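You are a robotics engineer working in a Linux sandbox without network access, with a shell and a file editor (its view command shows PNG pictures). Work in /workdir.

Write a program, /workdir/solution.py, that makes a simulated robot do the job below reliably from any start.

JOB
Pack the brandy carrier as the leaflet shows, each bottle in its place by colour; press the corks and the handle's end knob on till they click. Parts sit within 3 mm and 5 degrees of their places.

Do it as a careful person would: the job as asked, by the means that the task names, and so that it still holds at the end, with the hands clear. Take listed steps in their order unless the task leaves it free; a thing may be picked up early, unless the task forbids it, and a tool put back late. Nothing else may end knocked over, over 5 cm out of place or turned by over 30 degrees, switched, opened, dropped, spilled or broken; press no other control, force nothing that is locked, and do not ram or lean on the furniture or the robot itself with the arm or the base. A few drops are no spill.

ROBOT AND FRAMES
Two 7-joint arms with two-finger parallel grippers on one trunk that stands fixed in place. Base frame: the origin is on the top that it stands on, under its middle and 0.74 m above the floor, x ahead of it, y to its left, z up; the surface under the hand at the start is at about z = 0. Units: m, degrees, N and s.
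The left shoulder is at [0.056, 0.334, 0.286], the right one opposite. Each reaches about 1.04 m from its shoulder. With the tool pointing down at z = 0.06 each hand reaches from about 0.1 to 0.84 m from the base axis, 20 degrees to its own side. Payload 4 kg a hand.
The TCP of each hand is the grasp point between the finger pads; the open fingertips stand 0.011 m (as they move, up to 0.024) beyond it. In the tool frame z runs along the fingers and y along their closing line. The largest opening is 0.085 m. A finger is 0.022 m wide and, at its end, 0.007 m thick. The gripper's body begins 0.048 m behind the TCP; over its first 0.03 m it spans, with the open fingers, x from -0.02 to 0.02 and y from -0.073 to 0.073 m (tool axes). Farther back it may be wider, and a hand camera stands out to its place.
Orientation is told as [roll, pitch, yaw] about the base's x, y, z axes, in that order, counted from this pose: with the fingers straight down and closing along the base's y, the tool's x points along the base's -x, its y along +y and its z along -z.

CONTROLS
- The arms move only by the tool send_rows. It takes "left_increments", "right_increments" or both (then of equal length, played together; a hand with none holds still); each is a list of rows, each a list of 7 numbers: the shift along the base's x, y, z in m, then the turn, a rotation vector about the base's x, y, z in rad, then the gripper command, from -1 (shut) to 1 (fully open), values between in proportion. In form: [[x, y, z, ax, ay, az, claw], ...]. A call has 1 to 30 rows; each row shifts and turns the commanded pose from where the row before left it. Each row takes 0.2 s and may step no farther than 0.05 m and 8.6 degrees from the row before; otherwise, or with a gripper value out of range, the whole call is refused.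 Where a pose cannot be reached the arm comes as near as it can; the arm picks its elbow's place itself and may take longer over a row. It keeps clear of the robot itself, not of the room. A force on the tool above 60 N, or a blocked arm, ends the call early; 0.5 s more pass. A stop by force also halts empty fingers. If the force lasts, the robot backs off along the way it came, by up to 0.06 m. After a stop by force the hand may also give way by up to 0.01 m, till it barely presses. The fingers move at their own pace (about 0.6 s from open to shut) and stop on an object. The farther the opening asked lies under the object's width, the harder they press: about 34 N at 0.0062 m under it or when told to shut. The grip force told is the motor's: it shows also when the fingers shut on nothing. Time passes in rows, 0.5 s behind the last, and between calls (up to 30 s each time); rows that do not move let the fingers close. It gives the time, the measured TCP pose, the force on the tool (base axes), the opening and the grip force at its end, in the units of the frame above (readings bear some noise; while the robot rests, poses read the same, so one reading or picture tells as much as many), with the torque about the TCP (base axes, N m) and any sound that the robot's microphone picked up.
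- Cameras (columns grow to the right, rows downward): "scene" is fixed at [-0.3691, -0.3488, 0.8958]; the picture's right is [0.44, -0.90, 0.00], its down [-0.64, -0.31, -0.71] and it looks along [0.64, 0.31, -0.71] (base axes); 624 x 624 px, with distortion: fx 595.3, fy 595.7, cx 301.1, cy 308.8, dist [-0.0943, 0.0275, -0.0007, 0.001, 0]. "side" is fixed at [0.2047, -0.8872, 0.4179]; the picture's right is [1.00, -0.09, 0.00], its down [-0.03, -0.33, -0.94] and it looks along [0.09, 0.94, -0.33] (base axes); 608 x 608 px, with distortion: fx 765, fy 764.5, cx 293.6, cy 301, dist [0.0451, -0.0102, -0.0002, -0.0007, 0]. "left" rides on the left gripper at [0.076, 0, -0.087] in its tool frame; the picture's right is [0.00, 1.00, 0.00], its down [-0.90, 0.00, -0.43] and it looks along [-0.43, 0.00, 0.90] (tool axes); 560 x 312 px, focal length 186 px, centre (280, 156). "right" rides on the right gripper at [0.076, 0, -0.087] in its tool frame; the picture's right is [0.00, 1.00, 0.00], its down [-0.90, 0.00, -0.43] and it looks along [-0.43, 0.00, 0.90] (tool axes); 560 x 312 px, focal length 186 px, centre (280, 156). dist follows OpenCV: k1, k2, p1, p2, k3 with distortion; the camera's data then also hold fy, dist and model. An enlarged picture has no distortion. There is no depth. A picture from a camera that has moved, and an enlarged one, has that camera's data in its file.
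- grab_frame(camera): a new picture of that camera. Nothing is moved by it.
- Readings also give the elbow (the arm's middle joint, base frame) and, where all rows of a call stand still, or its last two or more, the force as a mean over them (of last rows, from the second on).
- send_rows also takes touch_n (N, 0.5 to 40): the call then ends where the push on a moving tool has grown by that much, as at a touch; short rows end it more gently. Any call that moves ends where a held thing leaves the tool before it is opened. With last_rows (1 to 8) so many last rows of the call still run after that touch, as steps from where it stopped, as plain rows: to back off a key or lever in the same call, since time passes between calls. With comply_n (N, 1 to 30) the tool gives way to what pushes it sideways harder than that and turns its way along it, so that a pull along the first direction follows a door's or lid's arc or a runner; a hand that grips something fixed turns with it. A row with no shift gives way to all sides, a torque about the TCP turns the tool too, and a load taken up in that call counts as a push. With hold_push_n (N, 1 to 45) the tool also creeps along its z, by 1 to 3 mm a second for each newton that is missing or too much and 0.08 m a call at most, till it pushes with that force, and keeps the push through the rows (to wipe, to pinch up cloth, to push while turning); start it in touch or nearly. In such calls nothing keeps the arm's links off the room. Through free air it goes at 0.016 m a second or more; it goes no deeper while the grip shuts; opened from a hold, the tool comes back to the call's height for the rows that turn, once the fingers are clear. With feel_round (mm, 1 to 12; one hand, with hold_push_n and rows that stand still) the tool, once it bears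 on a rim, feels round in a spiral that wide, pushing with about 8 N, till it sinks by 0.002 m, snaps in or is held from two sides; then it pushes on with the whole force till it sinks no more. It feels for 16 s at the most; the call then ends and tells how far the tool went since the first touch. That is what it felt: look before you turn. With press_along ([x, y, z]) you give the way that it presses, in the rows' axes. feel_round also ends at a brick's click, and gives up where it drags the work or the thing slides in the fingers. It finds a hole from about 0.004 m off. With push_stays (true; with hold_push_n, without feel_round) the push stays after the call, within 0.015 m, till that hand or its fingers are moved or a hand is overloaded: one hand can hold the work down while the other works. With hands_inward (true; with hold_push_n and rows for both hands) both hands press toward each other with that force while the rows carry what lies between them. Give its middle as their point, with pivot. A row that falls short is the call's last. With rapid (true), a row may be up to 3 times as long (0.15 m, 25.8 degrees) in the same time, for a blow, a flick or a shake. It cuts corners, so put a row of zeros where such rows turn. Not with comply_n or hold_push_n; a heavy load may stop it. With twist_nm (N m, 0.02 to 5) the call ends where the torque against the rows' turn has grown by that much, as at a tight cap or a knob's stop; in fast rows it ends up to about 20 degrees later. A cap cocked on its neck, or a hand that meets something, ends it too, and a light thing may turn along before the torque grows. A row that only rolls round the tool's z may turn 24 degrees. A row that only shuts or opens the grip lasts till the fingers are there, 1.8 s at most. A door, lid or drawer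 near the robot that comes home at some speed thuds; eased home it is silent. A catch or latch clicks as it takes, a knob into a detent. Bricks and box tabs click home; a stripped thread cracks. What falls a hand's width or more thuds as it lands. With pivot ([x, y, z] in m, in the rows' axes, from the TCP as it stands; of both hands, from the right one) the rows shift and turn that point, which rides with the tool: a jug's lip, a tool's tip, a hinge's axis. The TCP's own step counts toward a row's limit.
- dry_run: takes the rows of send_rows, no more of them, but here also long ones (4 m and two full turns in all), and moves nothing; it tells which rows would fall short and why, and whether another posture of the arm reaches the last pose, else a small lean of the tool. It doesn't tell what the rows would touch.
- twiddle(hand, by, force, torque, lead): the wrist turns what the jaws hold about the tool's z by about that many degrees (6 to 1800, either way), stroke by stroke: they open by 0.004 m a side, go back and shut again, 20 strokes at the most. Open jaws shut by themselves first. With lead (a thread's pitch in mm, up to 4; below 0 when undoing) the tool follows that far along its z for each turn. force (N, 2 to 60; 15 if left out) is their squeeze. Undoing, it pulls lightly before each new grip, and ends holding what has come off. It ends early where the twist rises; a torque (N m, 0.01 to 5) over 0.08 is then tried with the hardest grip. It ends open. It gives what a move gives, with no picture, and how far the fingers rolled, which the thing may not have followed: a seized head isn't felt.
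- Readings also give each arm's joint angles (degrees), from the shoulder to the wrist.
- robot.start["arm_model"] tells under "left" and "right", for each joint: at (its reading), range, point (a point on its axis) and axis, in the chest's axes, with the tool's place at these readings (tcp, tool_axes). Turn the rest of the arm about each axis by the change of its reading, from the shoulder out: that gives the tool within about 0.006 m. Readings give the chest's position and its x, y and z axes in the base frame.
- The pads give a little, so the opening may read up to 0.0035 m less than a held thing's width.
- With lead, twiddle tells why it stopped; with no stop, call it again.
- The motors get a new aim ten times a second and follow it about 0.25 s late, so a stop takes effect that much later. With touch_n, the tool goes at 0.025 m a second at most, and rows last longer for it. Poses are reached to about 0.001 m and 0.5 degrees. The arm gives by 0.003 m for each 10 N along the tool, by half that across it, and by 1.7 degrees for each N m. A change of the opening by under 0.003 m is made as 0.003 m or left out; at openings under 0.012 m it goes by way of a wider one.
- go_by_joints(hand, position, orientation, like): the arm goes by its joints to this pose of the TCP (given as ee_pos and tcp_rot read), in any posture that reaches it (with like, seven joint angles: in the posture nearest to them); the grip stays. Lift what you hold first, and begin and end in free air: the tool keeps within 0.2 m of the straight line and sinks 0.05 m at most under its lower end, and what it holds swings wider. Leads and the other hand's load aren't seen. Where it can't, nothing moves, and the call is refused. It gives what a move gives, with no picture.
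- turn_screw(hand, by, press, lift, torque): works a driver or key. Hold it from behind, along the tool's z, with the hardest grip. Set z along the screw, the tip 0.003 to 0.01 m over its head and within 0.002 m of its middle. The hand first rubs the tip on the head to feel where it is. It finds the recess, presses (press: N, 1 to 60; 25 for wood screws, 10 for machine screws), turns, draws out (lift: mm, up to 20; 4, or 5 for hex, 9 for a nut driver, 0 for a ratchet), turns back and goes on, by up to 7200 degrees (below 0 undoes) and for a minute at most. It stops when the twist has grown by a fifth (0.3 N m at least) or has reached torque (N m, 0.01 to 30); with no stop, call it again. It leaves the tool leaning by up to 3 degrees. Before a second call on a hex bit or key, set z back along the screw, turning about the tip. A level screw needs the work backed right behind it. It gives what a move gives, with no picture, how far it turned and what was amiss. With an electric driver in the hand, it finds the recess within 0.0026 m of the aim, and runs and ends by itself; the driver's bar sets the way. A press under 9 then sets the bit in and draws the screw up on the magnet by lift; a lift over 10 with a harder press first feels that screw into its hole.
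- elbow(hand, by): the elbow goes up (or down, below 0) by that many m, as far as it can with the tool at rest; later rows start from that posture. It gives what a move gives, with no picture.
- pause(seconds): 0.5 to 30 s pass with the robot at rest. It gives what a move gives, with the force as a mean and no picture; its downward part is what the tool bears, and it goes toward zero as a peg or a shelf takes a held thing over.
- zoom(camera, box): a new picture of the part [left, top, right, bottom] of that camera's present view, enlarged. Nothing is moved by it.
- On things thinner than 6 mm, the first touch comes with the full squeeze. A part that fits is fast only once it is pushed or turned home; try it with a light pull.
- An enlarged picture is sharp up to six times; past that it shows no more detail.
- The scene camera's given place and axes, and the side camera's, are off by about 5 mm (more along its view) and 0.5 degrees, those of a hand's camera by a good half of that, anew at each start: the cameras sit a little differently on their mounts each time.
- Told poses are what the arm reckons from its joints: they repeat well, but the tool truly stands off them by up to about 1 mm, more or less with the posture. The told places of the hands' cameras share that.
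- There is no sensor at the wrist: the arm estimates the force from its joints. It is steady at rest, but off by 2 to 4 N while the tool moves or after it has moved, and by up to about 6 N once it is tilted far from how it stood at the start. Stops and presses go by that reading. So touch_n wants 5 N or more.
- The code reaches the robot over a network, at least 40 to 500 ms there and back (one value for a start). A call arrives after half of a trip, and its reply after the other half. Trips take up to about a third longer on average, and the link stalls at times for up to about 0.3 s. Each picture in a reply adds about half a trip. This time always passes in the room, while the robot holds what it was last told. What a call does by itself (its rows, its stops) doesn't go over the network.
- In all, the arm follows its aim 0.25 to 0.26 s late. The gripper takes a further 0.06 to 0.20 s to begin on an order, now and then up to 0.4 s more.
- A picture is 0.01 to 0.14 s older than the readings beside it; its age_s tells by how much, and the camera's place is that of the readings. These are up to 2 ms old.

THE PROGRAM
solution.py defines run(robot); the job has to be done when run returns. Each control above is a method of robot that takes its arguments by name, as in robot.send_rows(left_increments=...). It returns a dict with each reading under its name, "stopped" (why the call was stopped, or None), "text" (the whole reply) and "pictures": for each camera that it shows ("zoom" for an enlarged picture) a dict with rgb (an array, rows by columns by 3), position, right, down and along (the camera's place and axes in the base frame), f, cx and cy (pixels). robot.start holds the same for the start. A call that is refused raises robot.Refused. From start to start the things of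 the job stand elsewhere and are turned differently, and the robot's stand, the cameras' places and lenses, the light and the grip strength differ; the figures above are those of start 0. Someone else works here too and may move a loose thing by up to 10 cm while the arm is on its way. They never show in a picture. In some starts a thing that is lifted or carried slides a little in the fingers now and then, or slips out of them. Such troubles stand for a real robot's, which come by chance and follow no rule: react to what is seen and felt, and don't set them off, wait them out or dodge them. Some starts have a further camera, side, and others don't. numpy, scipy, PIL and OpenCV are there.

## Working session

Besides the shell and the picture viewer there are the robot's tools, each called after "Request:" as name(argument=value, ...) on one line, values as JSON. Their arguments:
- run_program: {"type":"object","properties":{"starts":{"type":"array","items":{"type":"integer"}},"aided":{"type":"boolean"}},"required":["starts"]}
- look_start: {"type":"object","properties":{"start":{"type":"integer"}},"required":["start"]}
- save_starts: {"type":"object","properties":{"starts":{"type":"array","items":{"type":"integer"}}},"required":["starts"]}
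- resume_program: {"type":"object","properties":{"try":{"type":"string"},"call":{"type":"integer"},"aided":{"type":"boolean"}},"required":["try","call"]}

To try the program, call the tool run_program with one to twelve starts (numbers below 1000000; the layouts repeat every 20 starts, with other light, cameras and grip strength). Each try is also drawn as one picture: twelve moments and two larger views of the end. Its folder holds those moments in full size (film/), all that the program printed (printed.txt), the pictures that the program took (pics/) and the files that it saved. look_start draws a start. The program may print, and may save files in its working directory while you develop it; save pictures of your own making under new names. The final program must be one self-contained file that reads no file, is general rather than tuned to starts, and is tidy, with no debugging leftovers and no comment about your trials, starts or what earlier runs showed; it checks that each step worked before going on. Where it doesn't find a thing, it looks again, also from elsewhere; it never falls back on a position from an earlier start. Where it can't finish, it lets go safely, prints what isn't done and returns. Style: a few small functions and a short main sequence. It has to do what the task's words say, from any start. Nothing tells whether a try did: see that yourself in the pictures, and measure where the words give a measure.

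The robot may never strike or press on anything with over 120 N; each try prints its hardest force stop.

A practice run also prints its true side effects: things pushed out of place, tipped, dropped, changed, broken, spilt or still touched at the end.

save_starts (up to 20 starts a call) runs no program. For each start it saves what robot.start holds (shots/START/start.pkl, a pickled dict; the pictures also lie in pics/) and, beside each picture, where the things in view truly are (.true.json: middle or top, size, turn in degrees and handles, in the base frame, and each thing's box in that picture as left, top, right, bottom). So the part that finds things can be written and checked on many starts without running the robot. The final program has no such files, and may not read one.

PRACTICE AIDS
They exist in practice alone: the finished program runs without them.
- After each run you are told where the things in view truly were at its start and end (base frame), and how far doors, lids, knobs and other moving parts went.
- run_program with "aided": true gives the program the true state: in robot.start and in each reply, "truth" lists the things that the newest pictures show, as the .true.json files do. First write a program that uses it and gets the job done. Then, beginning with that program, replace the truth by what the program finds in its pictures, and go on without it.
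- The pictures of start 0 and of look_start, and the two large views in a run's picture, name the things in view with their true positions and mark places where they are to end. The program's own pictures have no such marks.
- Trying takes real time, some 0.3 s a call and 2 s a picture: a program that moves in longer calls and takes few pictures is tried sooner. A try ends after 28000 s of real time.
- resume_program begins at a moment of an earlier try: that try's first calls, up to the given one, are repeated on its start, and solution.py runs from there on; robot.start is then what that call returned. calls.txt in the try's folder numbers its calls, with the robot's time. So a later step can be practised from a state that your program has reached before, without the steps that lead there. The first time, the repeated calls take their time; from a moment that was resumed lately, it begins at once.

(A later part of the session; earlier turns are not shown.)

Request:
run_program(starts=[320,321,322,324,327,328,330,332,335,336,337,339], aided=true)

```text
start 320: the program ran to its end; ended at 2157 s after 700 calls; force stops 0; side effects: carrier knob on the floor; picture: runs/018_start320/film.png
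truly, at the start (base frame, m): bottle carrier middle [0.213, 0.096, 0.085], turned -72.0 degrees; divider card middle [0.32, -0.075, 0.029], turned 0.0 degrees; divider card middle [0.32, -0.125, 0.029], turned 0.0 degrees; plum brandy bottle middle [0.33, 0.452, 0.059], turned -128.0 degrees; quince brandy bottle middle [0.243, 0.439, 0.059], turned 46.0 degrees; sage brandy bottle middle [0.101, 0.204, 0.059], turned 18.0 degrees; cherry liqueur bottle middle [0.347, 0.353, 0.059], turned -63.0 degrees; walnut liqueur bottle middle [0.393, 0.147, 0.059], turned -49.0 degrees; fig brandy bottle middle [0.183, 0.306, 0.059], turned -41.0 degrees; handle rod middle [0.401, -0.2, 0.026], turned 0.0 degrees; cork middle [0.062, 0.08, 0.013], turned 35.0 degrees; cork middle [0.272, -0.03, 0.013], turned -87.0 degrees; cork middle [0.377, -0.368, 0.013], turned 68.0 degrees; cork middle [0.396, 0.058, 0.013], turned -163.0 degrees; cork middle [0.257, -0.235, 0.013], turned -28.0 degrees; cork middle [0.066, -0.065, 0.013], turned 93.0 degrees
truly, at the end (base frame, m): bottle carrier middle [0.542, -0.141, 0.085], turned -90.0 degrees; divider card middle [0.32, -0.075, 0.029], turned 0.0 degrees; divider card middle [0.32, -0.125, 0.029], turned 0.0 degrees; plum brandy bottle middle [0.33, 0.452, 0.059], turned -128.0 degrees; quince brandy bottle middle [0.358, 0.407, 0.02], turned 123.0 degrees; sage brandy bottle middle [0.101, 0.204, 0.059], turned 18.0 degrees; cherry liqueur bottle middle [0.347, 0.353, 0.059], turned -63.0 degrees; walnut liqueur bottle middle [0.393, 0.147, 0.059], turned -49.0 degrees; fig brandy bottle middle [0.564, -0.185, 0.067], turned -125.0 degrees; handle rod middle [0.541, -0.144, 0.151], turned 0.0 degrees; cork middle [0.056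, 0.087, 0.011], turned 35.0 degrees; cork middle [0.272, -0.03, 0.013], turned -87.0 degrees; cork middle [0.377, -0.368, 0.013], turned 68.0 degrees; cork middle [0.564, -0.185, 0.126], turned -149.0 degrees; cork middle [0.257, -0.235, 0.013], turned -28.0 degrees; cork middle [0.066, -0.065, 0.013], turned 93.0 degrees
Trouble: the right hand stopped on its way: stopped in row 8 (x): INDUCED drop
Trouble: the blue bottle is not to be seen
Trouble: the left hand stopped on its way: stopped in row 14 (x): INDUCED drop
Trouble: no hand reaches the yellow bottle
Trouble: no hand reaches the yellow bottle
Trouble: no hand reaches the yellow bottle
Trouble: no hand reaches the yellow bottle
Trouble: the right hand stopped on its way: stopped in row 2 (x): INDUCED drop
Trouble: the right hand has no clear way
Trouble: the right hand stopped on its way: stopped in row 9 (x): INDUCED drop
Trouble: the left hand stopped on its way: stopped in row 6 (x): INDUCED drop
Trouble: the end knob is not to be seen
Trouble: the end knob is not to be seen
Trouble: the end knob is not to be seen
Trouble: the end knob is not to be seen

start 321: the program ran to its end; ended at 1977 s after 685 calls; force stops 0; side effects: none; picture: runs/018_start321/film.png
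truly, at the start (base frame, m): bottle carrier middle [0.262, 0.061, 0.085], turned 1.0 degrees; divider card middle [0.42, -0.125, 0.029], turned 0.0 degrees; divider card middle [0.42, -0.175, 0.029], turned 0.0 degrees; plum brandy bottle middle [0.497, 0.393, 0.059], turned -100.0 degrees; quince brandy bottle middle [0.34, 0.437, 0.059], turned 61.0 degrees; sage brandy bottle middle [0.3, 0.277, 0.059], turned 66.0 degrees; cherry liqueur bottle middle [0.446, 0.201, 0.059], turned -24.0 degrees; walnut liqueur bottle middle [0.439, 0.121, 0.059], turned 165.0 degrees; fig brandy bottle middle [0.386, 0.289, 0.059], turned 158.0 degrees; handle rod middle [0.501, -0.25, 0.026], turned 0.0 degrees; cork middle [0.415, 0.064, 0.013], turned -16.0 degrees; cork middle [0.286, 0.185, 0.013], turned -36.0 degrees; cork middle [0.381, -0.269, 0.013], turned -155.0 degrees; cork middle [0.368, -0.022, 0.013], turned 112.0 degrees; cork middle [0.091, -0.117, 0.013], turned -156.0 degrees; cork middle [0.327, -0.38, 0.013], turned -126.0 degrees
truly, at the end (base frame, m): bottle carrier middle [0.279, 0.039, 0.085], turned -90.0 degrees; divider card middle [0.42, -0.126, 0.029], turned 0.0 degrees; divider card middle [0.42, -0.177, 0.029], turned 0.0 degrees; plum brandy bottle middle [0.497, 0.393, 0.059], turned -100.0 degrees; quince brandy bottle middle [0.257, 0.041, 0.067], turned -92.0 degrees; sage brandy bottle middle [0.3, 0.277, 0.059], turned 66.0 degrees; cherry liqueur bottle middle [0.446, 0.201, 0.059], turned -24.0 degrees; walnut liqueur bottle middle [0.439, 0.121, 0.059], turned 165.0 degrees; fig brandy bottle middle [0.302, -0.006, 0.067], turned -170.0 degrees; handle rod middle [0.28, 0.036, 0.151], turned 0.0 degrees; cork middle [0.257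, 0.041, 0.126], turned -2.0 degrees; cork middle [0.286, 0.185, 0.013], turned -36.0 degrees; cork middle [0.387, -0.144, 0.029], turned -175.0 degrees; cork middle [0.359, -0.074, 0.012], turned 158.0 degrees; cork middle [0.077, -0.004, 0.012], turned -162.0 degrees; cork middle [0.302, -0.006, 0.126], turned -44.0 degrees
Trouble: the left hand stopped on its way: stopped in row 11 (x): INDUCED drop
Trouble: the left hand stopped on its way: stopped in row 9 (x): INDUCED drop
Trouble: the right hand stopped on its way: stopped in row 12 (x): INDUCED drop
Trouble: the left hand stopped on its way: stopped in row 11 (left hand): the held thing left the tool; the commanded pose is now the measured one
Trouble: no hand reaches the yellow bottle's cork
Trouble: the left hand stopped on its way: stopped in row 6 (x): INDUCED drop
Trouble: the right hand stopped on its way: stopped in row 3 (x): INDUCED drop
Trouble: the left hand stopped on its way: stopped in row 2 (x): INDUCED drop
Trouble: no hand reaches the end knob
Trouble: no hand reaches the end knob
Trouble: no hand reaches the end knob
Trouble: no hand reaches the end knob

start 322: the program ran to its end; ended at 1908 s after 664 calls; force stops 0; side effects: none; picture: runs/018_start322/film.png
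truly, at the start (base frame, m): bottle carrier middle [0.379, 0.031, 0.085], turned -92.0 degrees; divider card middle [0.42, -0.125, 0.029], turned 0.0 degrees; divider card middle [0.42, -0.175, 0.029], turned 0.0 degrees; plum brandy bottle middle [0.431, 0.362, 0.059], turned 115.0 degrees; quince brandy bottle middle [0.288, 0.35, 0.059], turned 172.0 degrees; sage brandy bottle middle [0.305, 0.203, 0.059], turned 36.0 degrees; cherry liqueur bottle middle [0.34, 0.285, 0.059], turned -75.0 degrees; walnut liqueur bottle middle [0.444, 0.195, 0.059], turned 112.0 degrees; fig brandy bottle middle [0.173, 0.273, 0.059], turned -71.0 degrees; handle rod middle [0.501, -0.25, 0.026], turned 0.0 degrees; cork middle [0.638, -0.167, 0.013], turned -155.0 degrees; cork middle [0.134, -0.212, 0.013], turned 26.0 degrees; cork middle [0.499, -0.021, 0.013], turned -110.0 degrees; cork middle [0.191, -0.218, 0.013], turned -26.0 degrees; cork middle [0.331, -0.277, 0.013], turned -113.0 degrees; cork middle [0.221, 0.093, 0.013], turned 17.0 degrees
truly, at the end (base frame, m): bottle carrier middle [0.342, 0.04, 0.085], turned -90.0 degrees; divider card middle [0.42, -0.124, 0.029], turned 0.0 degrees; divider card middle [0.42, -0.174, 0.029], turned 0.0 degrees; plum brandy bottle middle [0.432, 0.362, 0.059], turned 112.0 degrees; quince brandy bottle middle [0.32, 0.039, 0.067], turned 110.0 degrees; sage brandy bottle middle [0.305, 0.203, 0.059], turned 36.0 degrees; cherry liqueur bottle middle [0.34, 0.285, 0.059], turned -75.0 degrees; walnut liqueur bottle middle [0.444, 0.195, 0.059], turned 112.0 degrees; fig brandy bottle middle [0.365, -0.005, 0.067], turned 9.0 degrees; handle rod middle [0.342, 0.036, 0.151], turned -180.0 degrees; cork middle [0.638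, -0.167, 0.013], turned -155.0 degrees; cork middle [0.313, -0.08, 0.031], turned 74.0 degrees; cork middle [0.32, 0.039, 0.126], turned -107.0 degrees; cork middle [0.191, -0.218, 0.013], turned -26.0 degrees; cork middle [0.302, -0.241, 0.013], turned 109.0 degrees; cork middle [0.365, -0.005, 0.126], turned 1.0 degrees
Trouble: the left hand stopped on its way: stopped in row 9 (x): INDUCED drop
Trouble: the left hand stopped on its way: stopped in row 2 (x): INDUCED drop
Trouble: the left hand stopped on its way: stopped in row 14 (x): INDUCED drop
Trouble: the right hand stopped on its way: stopped in row 3 (x): INDUCED drop
Trouble: the right hand stopped on its way: stopped in row 12 (x): INDUCED drop
Trouble: the left hand stopped on its way: stopped in row 3 (x): INDUCED drop
Trouble: the end knob is not to be seen
Trouble: the end knob is not to be seen
Trouble: the end knob is not to be seen
Trouble: the end knob is not to be seen

start 324: the program ran to its end; ended at 1670 s after 554 calls; force stops 0; side effects: none; picture: runs/018_start324/film.png
truly, at the start (base frame, m): bottle carrier middle [0.287, 0.117, 0.085], turned 75.0 degrees; divider card middle [0.42, -0.075, 0.029], turned 0.0 degrees; divider card middle [0.42, -0.125, 0.029], turned 0.0 degrees; plum brandy bottle middle [0.455, 0.439, 0.059], turned -137.0 degrees; quince brandy bottle middle [0.208, 0.362, 0.059], turned -132.0 degrees; sage brandy bottle middle [0.217, 0.281, 0.059], turned -82.0 degrees; cherry liqueur bottle middle [0.505, 0.255, 0.059], turned -106.0 degrees; walnut liqueur bottle middle [0.525, 0.352, 0.059], turned -156.0 degrees; fig brandy bottle middle [0.304, 0.268, 0.059], turned -79.0 degrees; handle rod middle [0.501, -0.2, 0.026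], turned 0.0 degrees; cork middle [0.163, -0.042, 0.013], turned -98.0 degrees; cork middle [0.252, -0.237, 0.013], turned 26.0 degrees; cork middle [0.162, -0.197, 0.013], turned 44.0 degrees; cork middle [0.383, -0.243, 0.013], turned 144.0 degrees; cork middle [0.435, 0.068, 0.013], turned -18.0 degrees; cork middle [0.345, -0.041, 0.013], turned -85.0 degrees
truly, at the end (base frame, m): bottle carrier middle [0.3, 0.121, 0.085], turned -90.0 degrees; divider card middle [0.42, -0.076, 0.029], turned 0.0 degrees; divider card middle [0.42, -0.124, 0.029], turned 0.0 degrees; plum brandy bottle middle [0.455, 0.439, 0.059], turned -137.0 degrees; quince brandy bottle middle [0.278, 0.121, 0.067], turned 165.0 degrees; sage brandy bottle middle [0.217, 0.281, 0.059], turned -82.0 degrees; cherry liqueur bottle middle [0.505, 0.255, 0.059], turned -106.0 degrees; walnut liqueur bottle middle [0.525, 0.352, 0.059], turned -156.0 degrees; fig brandy bottle middle [0.323, 0.076, 0.067], turned -24.0 degrees; handle rod middle [0.3, 0.117, 0.151], turned 180.0 degrees; cork middle [0.109, -0.066, 0.013], turned -27.0 degrees; cork middle [-0.011, 0.145, 0.011], turned 33.0 degrees; cork middle [0.162, -0.197, 0.013], turned 44.0 degrees; cork middle [0.383, -0.243, 0.013], turned 144.0 degrees; cork middle [0.323, 0.076, 0.126], turned -16.0 degrees; cork middle [0.278, 0.121, 0.126], turned -125.0 degrees
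Trouble: the left hand stopped on its way: stopped in row 6 (x): INDUCED drop
Trouble: the left hand stopped on its way: stopped in row 2 (x): INDUCED drop
Trouble: the left hand stopped on its way: stopped in row 14 (x): INDUCED drop
Trouble: the left hand stopped on its way: stopped in row 2 (x): INDUCED drop
Trouble: the right hand stopped on its way: stopped in row 10 (x): INDUCED drop
Trouble: the left hand stopped on its way: stopped in row 10 (x): INDUCED drop
Trouble: the left hand has no clear way
Trouble: the left hand has no clear way
Trouble: the left hand has no clear way
Trouble: the left hand has no clear way

start 327: the program ran to its end; ended at 2010 s after 670 calls; force stops 0; side effects: none; picture: runs/018_start327/film.png
truly, at the start (base frame, m): bottle carrier middle [0.387, -0.005, 0.085], turned 85.0 degrees; divider card middle [0.42, -0.175, 0.029], turned 0.0 degrees; divider card middle [0.42, -0.225, 0.029], turned 0.0 degrees; plum brandy bottle middle [0.495, 0.333, 0.059], turned -107.0 degrees; quince brandy bottle middle [0.299, 0.37, 0.059], turned 107.0 degrees; sage brandy bottle middle [0.213, 0.028, 0.059], turned -16.0 degrees; cherry liqueur bottle middle [0.469, 0.258, 0.059], turned -106.0 degrees; walnut liqueur bottle middle [0.452, 0.119, 0.059], turned -137.0 degrees; fig brandy bottle middle [0.304, 0.134, 0.059], turned 84.0 degrees; handle rod middle [0.501, -0.3, 0.026], turned 0.0 degrees; cork middle [0.655, -0.116, 0.013], turned 143.0 degrees; cork middle [0.109, -0.146, 0.013], turned 140.0 degrees; cork middle [0.582, -0.181, 0.013], turned -112.0 degrees; cork middle [0.5, -0.075, 0.013], turned 115.0 degrees; cork middle [0.265, -0.065, 0.013], turned -53.0 degrees; cork middle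 [0.419, -0.361, 0.013], turned 45.0 degrees
truly, at the end (base frame, m): bottle carrier middle [0.402, -0.02, 0.085], turned -90.0 degrees; divider card middle [0.42, -0.174, 0.029], turned 0.0 degrees; divider card middle [0.42, -0.224, 0.029], turned 0.0 degrees; plum brandy bottle middle [0.495, 0.333, 0.059], turned -107.0 degrees; quince brandy bottle middle [0.379, -0.02, 0.067], turned -112.0 degrees; sage brandy bottle middle [0.213, 0.028, 0.059], turned -16.0 degrees; cherry liqueur bottle middle [0.469, 0.258, 0.059], turned -106.0 degrees; walnut liqueur bottle middle [0.452, 0.119, 0.059], turned -137.0 degrees; fig brandy bottle middle [0.424, -0.064, 0.067], turned 85.0 degrees; handle rod middle [0.402, -0.023, 0.151], turned 0.0 degrees; cork middle [0.655, -0.116, 0.013], turned 143.0 degrees; cork middle [0.219, 0.2, 0.011], turned 66.0 degrees; cork middle [0.591, -0.079, 0.013], turned -82.0 degrees; cork middle [0.379, -0.02, 0.126], turned 99.0 degrees; cork middle [0.265, -0.065, 0.013], turned -53.0 degrees; cork middle [0.424, -0.064, 0.126], turned 103.0 degrees
Trouble: the right hand stopped on its way: stopped in row 2 (x): INDUCED drop
Trouble: the left hand stopped on its way: stopped in row 11 (x): INDUCED drop
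Trouble: the right hand stopped on its way: stopped in row 9 (x): INDUCED drop
Trouble: the left hand stopped on its way: stopped in row 16 (x): INDUCED drop
Trouble: the right hand stopped on its way: stopped in row 8 (x): INDUCED drop
Trouble: the left hand stopped on its way: stopped in row 8 (x): INDUCED drop
Trouble: the end knob is not to be seen
Trouble: the end knob is not to be seen
Trouble: the end knob is not to be seen
Trouble: the end knob is not to be seen

start 328: the program ran to its end; ended at 1801 s after 617 calls; force stops 0; side effects: none; picture: runs/018_start328/film.png
truly, at the start (base frame, m): bottle carrier middle [0.278, -0.016, 0.085], turned 76.0 degrees; divider card middle [0.32, -0.175, 0.029], turned 0.0 degrees; divider card middle [0.32, -0.225, 0.029], turned 0.0 degrees; plum brandy bottle middle [0.356, 0.388, 0.059], turned -177.0 degrees; quince brandy bottle middle [0.234, 0.418, 0.059], turned 135.0 degrees; sage brandy bottle middle [0.292, 0.199, 0.059], turned -23.0 degrees; cherry liqueur bottle middle [0.318, 0.307, 0.059], turned -30.0 degrees; walnut liqueur bottle middle [0.386, 0.167, 0.059], turned 90.0 degrees; fig brandy bottle middle [0.159, 0.122, 0.059], turned 96.0 degrees; handle rod middle [0.401, -0.3, 0.026], turned 0.0 degrees; cork middle [0.009, -0.093, 0.013], turned 87.0 degrees; cork middle [0.197, -0.279, 0.013], turned -15.0 degrees; cork middle [0.122, -0.03, 0.013], turned 115.0 degrees; cork middle [0.497, -0.224, 0.013], turned 168.0 degrees; cork middle [0.181, -0.023, 0.013], turned 22.0 degrees; cork middle [0.374, -0.015, 0.013], turned -59.0 degrees
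truly, at the end (base frame, m): bottle carrier middle [0.523, -0.06, 0.085], turned -91.0 degrees; divider card middle [0.32, -0.175, 0.029], turned 0.0 degrees; divider card middle [0.32, -0.225, 0.029], turned 0.0 degrees; plum brandy bottle middle [0.356, 0.388, 0.059], turned -177.0 degrees; quince brandy bottle middle [0.501, -0.059, 0.067], turned -86.0 degrees; sage brandy bottle middle [0.292, 0.199, 0.059], turned -23.0 degrees; cherry liqueur bottle middle [0.318, 0.307, 0.059], turned -30.0 degrees; walnut liqueur bottle middle [0.386, 0.167, 0.059], turned 90.0 degrees; fig brandy bottle middle [0.545, -0.105, 0.067], turned 115.0 degrees; handle rod middle [0.522, -0.064, 0.151], turned -1.0 degrees; cork middle [0.107, -0.091, 0.013], turned 124.0 degrees; cork middle [0.197, -0.279, 0.013], turned -15.0 degrees; cork middle [0.545, -0.105, 0.126], turned 161.0 degrees; cork middle [0.497, -0.224, 0.013], turned 168.0 degrees; cork middle [0.313, -0.02, 0.012], turned 86.0 degrees; cork middle [0.501, -0.059, 0.126], turned -75.0 degrees
Trouble: the right hand stopped on its way: stopped in row 9 (x): INDUCED drop
Trouble: the blue bottle is not where it was
Trouble: the left hand stopped on its way: stopped in row 9 (x): INDUCED drop
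Trouble: the right hand stopped on its way: stopped in row 8 (x): INDUCED drop
Trouble: the left hand stopped on its way: stopped in row 8 (x): INDUCED drop
Trouble: the left hand has no clear way
Trouble: the right hand stopped on its way: stopped in row 2 (x): INDUCED drop
Trouble: the left hand stopped on its way: stopped in row 2 (x): INDUCED drop

start 330: the program ran to its end; ended at 2197 s after 744 calls; force stops 0; side effects: none; picture: runs/018_start330/film.png
truly, at the start (base frame, m): bottle carrier middle [0.18, -0.006, 0.085], turned 96.0 degrees; divider card middle [0.42, -0.225, 0.029], turned 0.0 degrees; divider card middle [0.42, -0.275, 0.029], turned 0.0 degrees; plum brandy bottle middle [0.49, 0.143, 0.059], turned 35.0 degrees; quince brandy bottle middle [0.373, 0.378, 0.059], turned 29.0 degrees; sage brandy bottle middle [0.384, 0.018, 0.059], turned 104.0 degrees; cherry liqueur bottle middle [0.379, 0.259, 0.059], turned -65.0 degrees; walnut liqueur bottle middle [0.33, 0.133, 0.059], turned 82.0 degrees; fig brandy bottle middle [0.228, 0.181, 0.059], turned -24.0 degrees; handle rod middle [0.501, -0.35, 0.026], turned 0.0 degrees; cork middle [0.623, -0.184, 0.013], turned -124.0 degrees; cork middle [0.085, -0.116, 0.013], turned 85.0 degrees; cork middle [0.287, -0.124, 0.013], turned -175.0 degrees; cork middle [0.558, -0.14, 0.013], turned 139.0 degrees; cork middle [0.3, -0.386, 0.013], turned -165.0 degrees; cork middle [0.147, -0.18, 0.013], turned -147.0 degrees
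truly, at the end (base frame, m): bottle carrier middle [0.501, 0.019, 0.085], turned -90.0 degrees; divider card middle [0.42, -0.225, 0.029], turned 0.0 degrees; divider card middle [0.418, -0.275, 0.029], turned 0.0 degrees; plum brandy bottle middle [0.49, 0.143, 0.059], turned 35.0 degrees; quince brandy bottle middle [0.48, 0.02, 0.067], turned 124.0 degrees; sage brandy bottle middle [0.384, 0.018, 0.059], turned 104.0 degrees; cherry liqueur bottle middle [0.379, 0.259, 0.059], turned -65.0 degrees; walnut liqueur bottle middle [0.33, 0.133, 0.059], turned 82.0 degrees; fig brandy bottle middle [0.524, -0.025, 0.067], turned -39.0 degrees; handle rod middle [0.502, 0.016, 0.151], turned -180.0 degrees; cork middle [0.524, -0.025, 0.126], turned -75.0 degrees; cork middle [0.092, -0.194, 0.011], turned 74.0 degrees; cork middle [0.257, 0.012, 0.012], turned 98.0 degrees; cork middle [0.48, 0.02, 0.126], turned 140.0 degrees; cork middle [0.3, -0.386, 0.013], turned -165.0 degrees; cork middle [0.411, 0.031, 0.012], turned 4.0 degrees
Trouble: the right hand stopped on its way: stopped in row 14 (x): INDUCED drop
Trouble: the left hand stopped on its way: stopped in row 16 (x): INDUCED drop
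Trouble: the left hand stopped on its way: stopped in row 12 (x): INDUCED drop
Trouble: no hand reaches the yellow bottle's cork
Trouble: the left hand stopped on its way: stopped in row 3 (x): INDUCED drop
Trouble: the right hand stopped on its way: stopped in row 2 (x): INDUCED drop
Trouble: the left hand stopped on its way: stopped in row 8 (x): INDUCED drop
Trouble: the end knob is not to be seen
Trouble: the end knob is not to be seen
Trouble: the end knob is not to be seen
Trouble: the end knob is not to be seen

start 332: the program ran to its end; ended at 1904 s after 662 calls; force stops 0; side effects: none; picture: runs/018_start332/film.png
truly, at the start (base frame, m): bottle carrier middle [0.397, 0.057, 0.085], turned 123.0 degrees; divider card middle [0.42, -0.125, 0.029], turned 0.0 degrees; divider card middle [0.42, -0.175, 0.029], turned 0.0 degrees; plum brandy bottle middle [0.506, 0.302, 0.059], turned 133.0 degrees; quince brandy bottle middle [0.272, 0.296, 0.059], turned -149.0 degrees; sage brandy bottle middle [0.303, 0.184, 0.059], turned -91.0 degrees; cherry liqueur bottle middle [0.412, 0.386, 0.059], turned 7.0 degrees; walnut liqueur bottle middle [0.516, 0.061, 0.059], turned 174.0 degrees; fig brandy bottle middle [0.403, 0.197, 0.059], turned 103.0 degrees; handle rod middle [0.501, -0.25, 0.026], turned 0.0 degrees; cork middle [0.167, -0.028, 0.013], turned -114.0 degrees; cork middle [0.346, -0.202, 0.011], turned -105.0 degrees; cork middle [0.107, -0.238, 0.013], turned -56.0 degrees; cork middle [0.624, -0.257, 0.013], turned 103.0 degrees; cork middle [0.206, 0.047, 0.013], turned 58.0 degrees; cork middle [0.252, 0.082, 0.013], turned -178.0 degrees
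truly, at the end (base frame, m): bottle carrier middle [0.403, 0.04, 0.085], turned -90.0 degrees; divider card middle [0.42, -0.126, 0.029], turned 0.0 degrees; divider card middle [0.424, -0.175, 0.036], turned -1.0 degrees; plum brandy bottle middle [0.506, 0.302, 0.059], turned 133.0 degrees; quince brandy bottle middle [0.381, 0.04, 0.067], turned 154.0 degrees; sage brandy bottle middle [0.303, 0.184, 0.059], turned -91.0 degrees; cherry liqueur bottle middle [0.412, 0.386, 0.059], turned 7.0 degrees; walnut liqueur bottle middle [0.516, 0.061, 0.059], turned 174.0 degrees; fig brandy bottle middle [0.426, -0.005, 0.067], turned 133.0 degrees; handle rod middle [0.404, 0.036, 0.151], turned 180.0 degrees; cork middle [0.167, -0.028, 0.013], turned -114.0 degrees; cork middle [0.45, -0.071, 0.013], turned -57.0 degrees; cork middle [0.107, -0.238, 0.013], turned -56.0 degrees; cork middle [0.381, 0.04, 0.126], turned 134.0 degrees; cork middle [0.084, -0.22, 0.013], turned 129.0 degrees; cork middle [0.426, -0.005, 0.126], turned 151.0 degrees
Trouble: the left hand stopped on its way: stopped in row 6 (x): INDUCED drop
Trouble: the left hand stopped on its way: stopped in row 3 (x): INDUCED drop
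Trouble: the right hand stopped on its way: stopped in row 14 (x): INDUCED drop
Trouble: the left hand stopped on its way: stopped in row 12 (x): INDUCED drop
Trouble: the right hand stopped on its way: stopped in row 9 (x): INDUCED drop
Trouble: the left hand stopped on its way: stopped in row 11 (x): INDUCED drop
Trouble: the end knob is not to be seen
Trouble: the end knob is not to be seen
Trouble: the end knob is not to be seen
Trouble: the end knob is not where it was

start 335: the program ran to its end; ended at 2772 s after 792 calls; force stops 0; side effects: none; picture: runs/018_start335/film.png
truly, at the start (base frame, m): bottle carrier middle [0.255, 0.047, 0.085], turned 153.0 degrees; divider card middle [0.37, -0.125, 0.029], turned 0.0 degrees; divider card middle [0.37, -0.175, 0.029], turned 0.0 degrees; plum brandy bottle middle [0.395, 0.419, 0.059], turned -117.0 degrees; quince brandy bottle middle [0.275, 0.379, 0.059], turned 155.0 degrees; sage brandy bottle middle [0.123, 0.176, 0.059], turned -64.0 degrees; cherry liqueur bottle middle [0.386, 0.345, 0.059], turned -88.0 degrees; walnut liqueur bottle middle [0.418, 0.207, 0.059], turned -32.0 degrees; fig brandy bottle middle [0.185, 0.336, 0.059], turned 149.0 degrees; handle rod middle [0.451, -0.25, 0.026], turned 0.0 degrees; cork middle [0.372, -0.26, 0.013], turned 7.0 degrees; cork middle [0.186, -0.236, 0.01], turned -33.0 degrees; cork middle [0.542, -0.2, 0.013], turned 97.0 degrees; cork middle [0.406, -0.005, 0.013], turned 60.0 degrees; cork middle [0.303, 0.211, 0.013], turned -28.0 degrees; cork middle [0.599, -0.127, 0.013], turned -29.0 degrees
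truly, at the end (base frame, m): bottle carrier middle [0.302, 0.06, 0.085], turned -90.0 degrees; divider card middle [0.37, -0.125, 0.029], turned 0.0 degrees; divider card middle [0.37, -0.175, 0.029], turned 0.0 degrees; plum brandy bottle middle [0.395, 0.419, 0.059], turned -117.0 degrees; quince brandy bottle middle [0.28, 0.06, 0.067], turned -63.0 degrees; sage brandy bottle middle [0.123, 0.176, 0.059], turned -64.0 degrees; cherry liqueur bottle middle [0.386, 0.345, 0.059], turned -88.0 degrees; walnut liqueur bottle middle [0.418, 0.207, 0.059], turned -32.0 degrees; fig brandy bottle middle [0.325, 0.015, 0.067], turned -158.0 degrees; handle rod middle [0.302, 0.056, 0.151], turned 0.0 degrees; cork middle [0.373, -0.336, 0.013], turned 9.0 degrees; cork middle [0.186, -0.236, 0.01], turned -33.0 degrees; cork middle [0.28, 0.06, 0.126], turned 125.0 degrees; cork middle [0.406, -0.005, 0.013], turned 60.0 degrees; cork middle [0.117, 0.345, 0.012], turned 149.0 degrees; cork middle [0.325, 0.015, 0.126], turned 15.0 degrees
Trouble: the left hand stopped on its way: stopped in row 2 (x): INDUCED drop
Trouble: the left hand stopped on its way: stopped in row 12 (x): INDUCED drop
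Trouble: the right hand stopped on its way: stopped in row 3 (x): INDUCED drop
Trouble: the yellow bottle's cork is not where it was
Trouble: the right hand stopped on its way: stopped in row 16 (x): INDUCED drop
Trouble: the right hand stopped on its way: stopped in row 15 (x): INDUCED drop
Trouble: no hold suits the handle rod
Trouble: the fingers do not get round the handle rod

start 336: the program ran to its end; ended at 2575 s after 851 calls; force stops 0; side effects: none; picture: runs/018_start336/film.png
truly, at the start (base frame, m): bottle carrier middle [0.376, -0.024, 0.085], turned -117.0 degrees; divider card middle [0.42, -0.175, 0.029], turned 0.0 degrees; divider card middle [0.42, -0.225, 0.029], turned 0.0 degrees; plum brandy bottle middle [0.471, 0.383, 0.059], turned 34.0 degrees; quince brandy bottle middle [0.343, 0.396, 0.059], turned -13.0 degrees; sage brandy bottle middle [0.381, 0.115, 0.059], turned 59.0 degrees; cherry liqueur bottle middle [0.418, 0.277, 0.059], turned -60.0 degrees; walnut liqueur bottle middle [0.471, 0.207, 0.059], turned -79.0 degrees; fig brandy bottle middle [0.316, 0.234, 0.059], turned 15.0 degrees; handle rod middle [0.501, -0.3, 0.026], turned 0.0 degrees; cork middle [0.23, -0.334, 0.013], turned -1.0 degrees; cork middle [0.173, -0.032, 0.013], turned 159.0 degrees; cork middle [0.2, 0.023, 0.013], turned 120.0 degrees; cork middle [0.172, -0.158, 0.013], turned 129.0 degrees; cork middle [0.368, -0.264, 0.01], turned 4.0 degrees; cork middle [0.641, -0.156, 0.013], turned -45.0 degrees
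truly, at the end (base frame, m): bottle carrier middle [0.4, -0.025, 0.085], turned -92.0 degrees; divider card middle [0.42, -0.173, 0.029], turned 0.0 degrees; divider card middle [0.42, -0.223, 0.029], turned 0.0 degrees; plum brandy bottle middle [0.471, 0.383, 0.059], turned 34.0 degrees; quince brandy bottle middle [0.378, -0.025, 0.067], turned -69.0 degrees; sage brandy bottle middle [0.46, 0.133, 0.02], turned -110.0 degrees; cherry liqueur bottle middle [0.418, 0.277, 0.059], turned -60.0 degrees; walnut liqueur bottle middle [0.47, 0.22, 0.059], turned -94.0 degrees; fig brandy bottle middle [0.422, -0.069, 0.067], turned 93.0 degrees; handle rod middle [0.399, -0.028, 0.151], turned 178.0 degrees; cork middle [0.23, -0.334, 0.013], turned -1.0 degrees; cork middle [0.238, -0.059, 0.013], turned 16.0 degrees; cork middle [0.422, -0.069, 0.126], turned 104.0 degrees; cork middle [0.378, -0.025, 0.126], turned 158.0 degrees; cork middle [0.368, -0.264, 0.01], turned 4.0 degrees; cork middle [0.699, -0.175, 0.013], turned 166.0 degrees
Trouble: the left hand stopped on its way: stopped in row 10 (x): INDUCED drop
Trouble: the right hand stopped on its way: stopped in row 6 (right hand): the held thing left the tool; the commanded pose is now the measured one
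Trouble: the left hand stopped on its way: stopped in row 11 (x): INDUCED drop
Trouble: the left hand stopped on its way: stopped in row 4 (left hand): the held thing left the tool; the commanded pose is now the measured one
Trouble: the left hand stopped on its way: stopped in row 4 (left hand): the held thing left the tool; the commanded pose is now the measured one
Trouble: the right hand stopped on its way: stopped in row 4 (x): INDUCED drop
Trouble: the yellow bottle's cork is not where it was
Trouble: the right hand stopped on its way: stopped in row 4 (x): INDUCED drop
Trouble: the right hand stopped on its way: stopped in row 10 (x): INDUCED drop
Trouble: the left hand stopped on its way: stopped in row 9 (x): INDUCED drop
Trouble: the end knob is not to be seen
Trouble: the end knob is not to be seen
Trouble: the end knob is not to be seen
Trouble: the end knob is not to be seen

start 337: the program ran to its end; ended at 1826 s after 632 calls; force stops 0; side effects: none; picture: runs/018_start337/film.png
truly, at the start (base frame, m): bottle carrier middle [0.228, -0.021, 0.085], turned 145.0 degrees; divider card middle [0.42, -0.225, 0.029], turned 0.0 degrees; divider card middle [0.42, -0.275, 0.029], turned 0.0 degrees; plum brandy bottle middle [0.313, 0.276, 0.059], turned -15.0 degrees; quince brandy bottle middle [0.111, 0.2, 0.059], turned 176.0 degrees; sage brandy bottle middle [0.415, 0.129, 0.059], turned 50.0 degrees; cherry liqueur bottle middle [0.391, 0.252, 0.059], turned 49.0 degrees; walnut liqueur bottle middle [0.39, -0.008, 0.059], turned 95.0 degrees; fig brandy bottle middle [0.281, 0.138, 0.059], turned 97.0 degrees; handle rod middle [0.501, -0.35, 0.026], turned 0.0 degrees; cork middle [0.256, -0.355, 0.013], turned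 -22.0 degrees; cork middle [0.453, -0.06, 0.013], turned -135.0 degrees; cork middle [0.399, -0.311, 0.013], turned 65.0 degrees; cork middle [0.205, -0.362, 0.013], turned 50.0 degrees; cork middle [0.575, -0.307, 0.013], turned 100.0 degrees; cork middle [0.351, -0.37, 0.013], turned 44.0 degrees
truly, at the end (base frame, m): bottle carrier middle [0.281, 0.0, 0.085], turned -89.0 degrees; divider card middle [0.42, -0.224, 0.029], turned 0.0 degrees; divider card middle [0.42, -0.274, 0.029], turned 0.0 degrees; plum brandy bottle middle [0.313, 0.276, 0.059], turned -15.0 degrees; quince brandy bottle middle [0.258, 0.0, 0.067], turned -157.0 degrees; sage brandy bottle middle [0.415, 0.129, 0.059], turned 50.0 degrees; cherry liqueur bottle middle [0.391, 0.252, 0.059], turned 49.0 degrees; walnut liqueur bottle middle [0.39, -0.008, 0.059], turned 95.0 degrees; fig brandy bottle middle [0.303, -0.044, 0.067], turned -172.0 degrees; handle rod middle [0.28, -0.003, 0.151], turned 1.0 degrees; cork middle [0.403, -0.393, 0.013], turned -74.0 degrees; cork middle [0.509, -0.237, 0.017], turned -27.0 degrees; cork middle [0.258, 0.0, 0.126], turned 20.0 degrees; cork middle [0.303, -0.044, 0.126], turned 143.0 degrees; cork middle [0.575, -0.307, 0.013], turned 100.0 degrees; cork middle [0.351, -0.384, 0.011], turned 28.0 degrees
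Trouble: the right hand stopped on its way: stopped in row 10 (x): INDUCED drop
Trouble: the right hand stopped on its way: stopped in row 11 (x): INDUCED drop
Trouble: the right hand stopped on its way: stopped in row 16 (x): INDUCED drop
Trouble: the yellow bottle's cork is not where it was
Trouble: the right hand stopped on its way: stopped in row 8 (x): INDUCED drop
Trouble: the right hand stopped on its way: stopped in row 12 (x): INDUCED drop
Trouble: the left hand stopped on its way: stopped in row 8 (x): INDUCED drop
Trouble: the end knob is not to be seen
Trouble: the end knob is not to be seen
Trouble: the end knob is not to be seen
Trouble: the end knob is not to be seen

start 339: the program ran to its end; ended at 1955 s after 604 calls; force stops 0; side effects: none; picture: runs/018_start339/film.png
truly, at the start (base frame, m): bottle carrier middle [0.402, 0.104, 0.085], turned -74.0 degrees; divider card middle [0.42, -0.125, 0.029], turned 0.0 degrees; divider card middle [0.42, -0.175, 0.029], turned 0.0 degrees; plum brandy bottle middle [0.427, 0.429, 0.059], turned -6.0 degrees; quince brandy bottle middle [0.083, 0.238, 0.059], turned 57.0 degrees; sage brandy bottle middle [0.239, 0.204, 0.059], turned -132.0 degrees; cherry liqueur bottle middle [0.347, 0.353, 0.059], turned -46.0 degrees; walnut liqueur bottle middle [0.415, 0.254, 0.059], turned -93.0 degrees; fig brandy bottle middle [0.233, 0.275, 0.059], turned -80.0 degrees; handle rod middle [0.501, -0.25, 0.026], turned 0.0 degrees; cork middle [0.235, -0.288, 0.013], turned 55.0 degrees; cork middle [0.252, 0.045, 0.013], turned -139.0 degrees; cork middle [0.163, 0.117, 0.013], turned -4.0 degrees; cork middle [0.411, -0.049, 0.013], turned -146.0 degrees; cork middle [0.265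, -0.024, 0.013], turned -107.0 degrees; cork middle [0.603, -0.074, 0.013], turned -62.0 degrees
truly, at the end (base frame, m): bottle carrier middle [0.4, 0.08, 0.085], turned -91.0 degrees; divider card middle [0.42, -0.125, 0.029], turned 0.0 degrees; divider card middle [0.42, -0.175, 0.029], turned 0.0 degrees; plum brandy bottle middle [0.427, 0.429, 0.059], turned -6.0 degrees; quince brandy bottle middle [-0.081, 0.218, 0.02], turned -160.0 degrees; sage brandy bottle middle [0.239, 0.204, 0.059], turned -132.0 degrees; cherry liqueur bottle middle [0.347, 0.353, 0.059], turned -46.0 degrees; walnut liqueur bottle middle [0.415, 0.254, 0.059], turned -93.0 degrees; fig brandy bottle middle [0.422, 0.036, 0.067], turned 141.0 degrees; handle rod middle [0.401, 0.076, 0.151], turned 179.0 degrees; cork middle [0.235, -0.288, 0.013], turned 55.0 degrees; cork middle [0.252, 0.045, 0.013], turned -139.0 degrees; cork middle [0.113, 0.129, 0.013], turned 133.0 degrees; cork middle [0.451, -0.079, 0.013], turned -149.0 degrees; cork middle [0.265, -0.024, 0.013], turned -107.0 degrees; cork middle [0.422, 0.036, 0.126], turned -33.0 degrees
Trouble: the left hand stopped on its way: stopped in row 16 (x): INDUCED drop
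Trouble: the right hand stopped on its way: stopped in row 5 (right hand): the held thing left the tool; the commanded pose is now the measured one
Trouble: the right hand stopped on its way: stopped in row 11 (x): INDUCED drop
Trouble: the left hand has no clear way
Trouble: the left hand has no clear way
Trouble: the left hand has no clear way
Trouble: the left hand has no clear way
Trouble: the left hand stopped on its way: stopped in row 8 (x): INDUCED drop
Trouble: the right hand stopped on its way: stopped in row 3 (x): INDUCED drop
Trouble: the left hand stopped on its way: stopped in row 12 (x): INDUCED drop
Trouble: the end knob is not to be seen
Trouble: the end knob is not to be seen
Trouble: the end knob is not to be seen
Trouble: the end knob is not to be seen
```

```bash
cd /workdir; ls; wc -l src/*.py; ls runs | tail -15
```

```text
build.sh
dev
pics
runs
shots
solution.py
src
src_v1
src_v3
src_v4
start0
tmp
  171 src/p1_geometry.py
  206 src/p2_models.py
  118 src/p3_vision.py
   78 src/p4_survey.py
  175 src/p5_arm.py
  279 src/p6_scene.py
  336 src/p7_job.py
 1363 total
017_start314
017_start317
017_start318
018_start320
018_start321
018_start322
018_start324
018_start327
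018_start328
018_start330
018_start332
018_start335
018_start336
018_start337
018_start339
```

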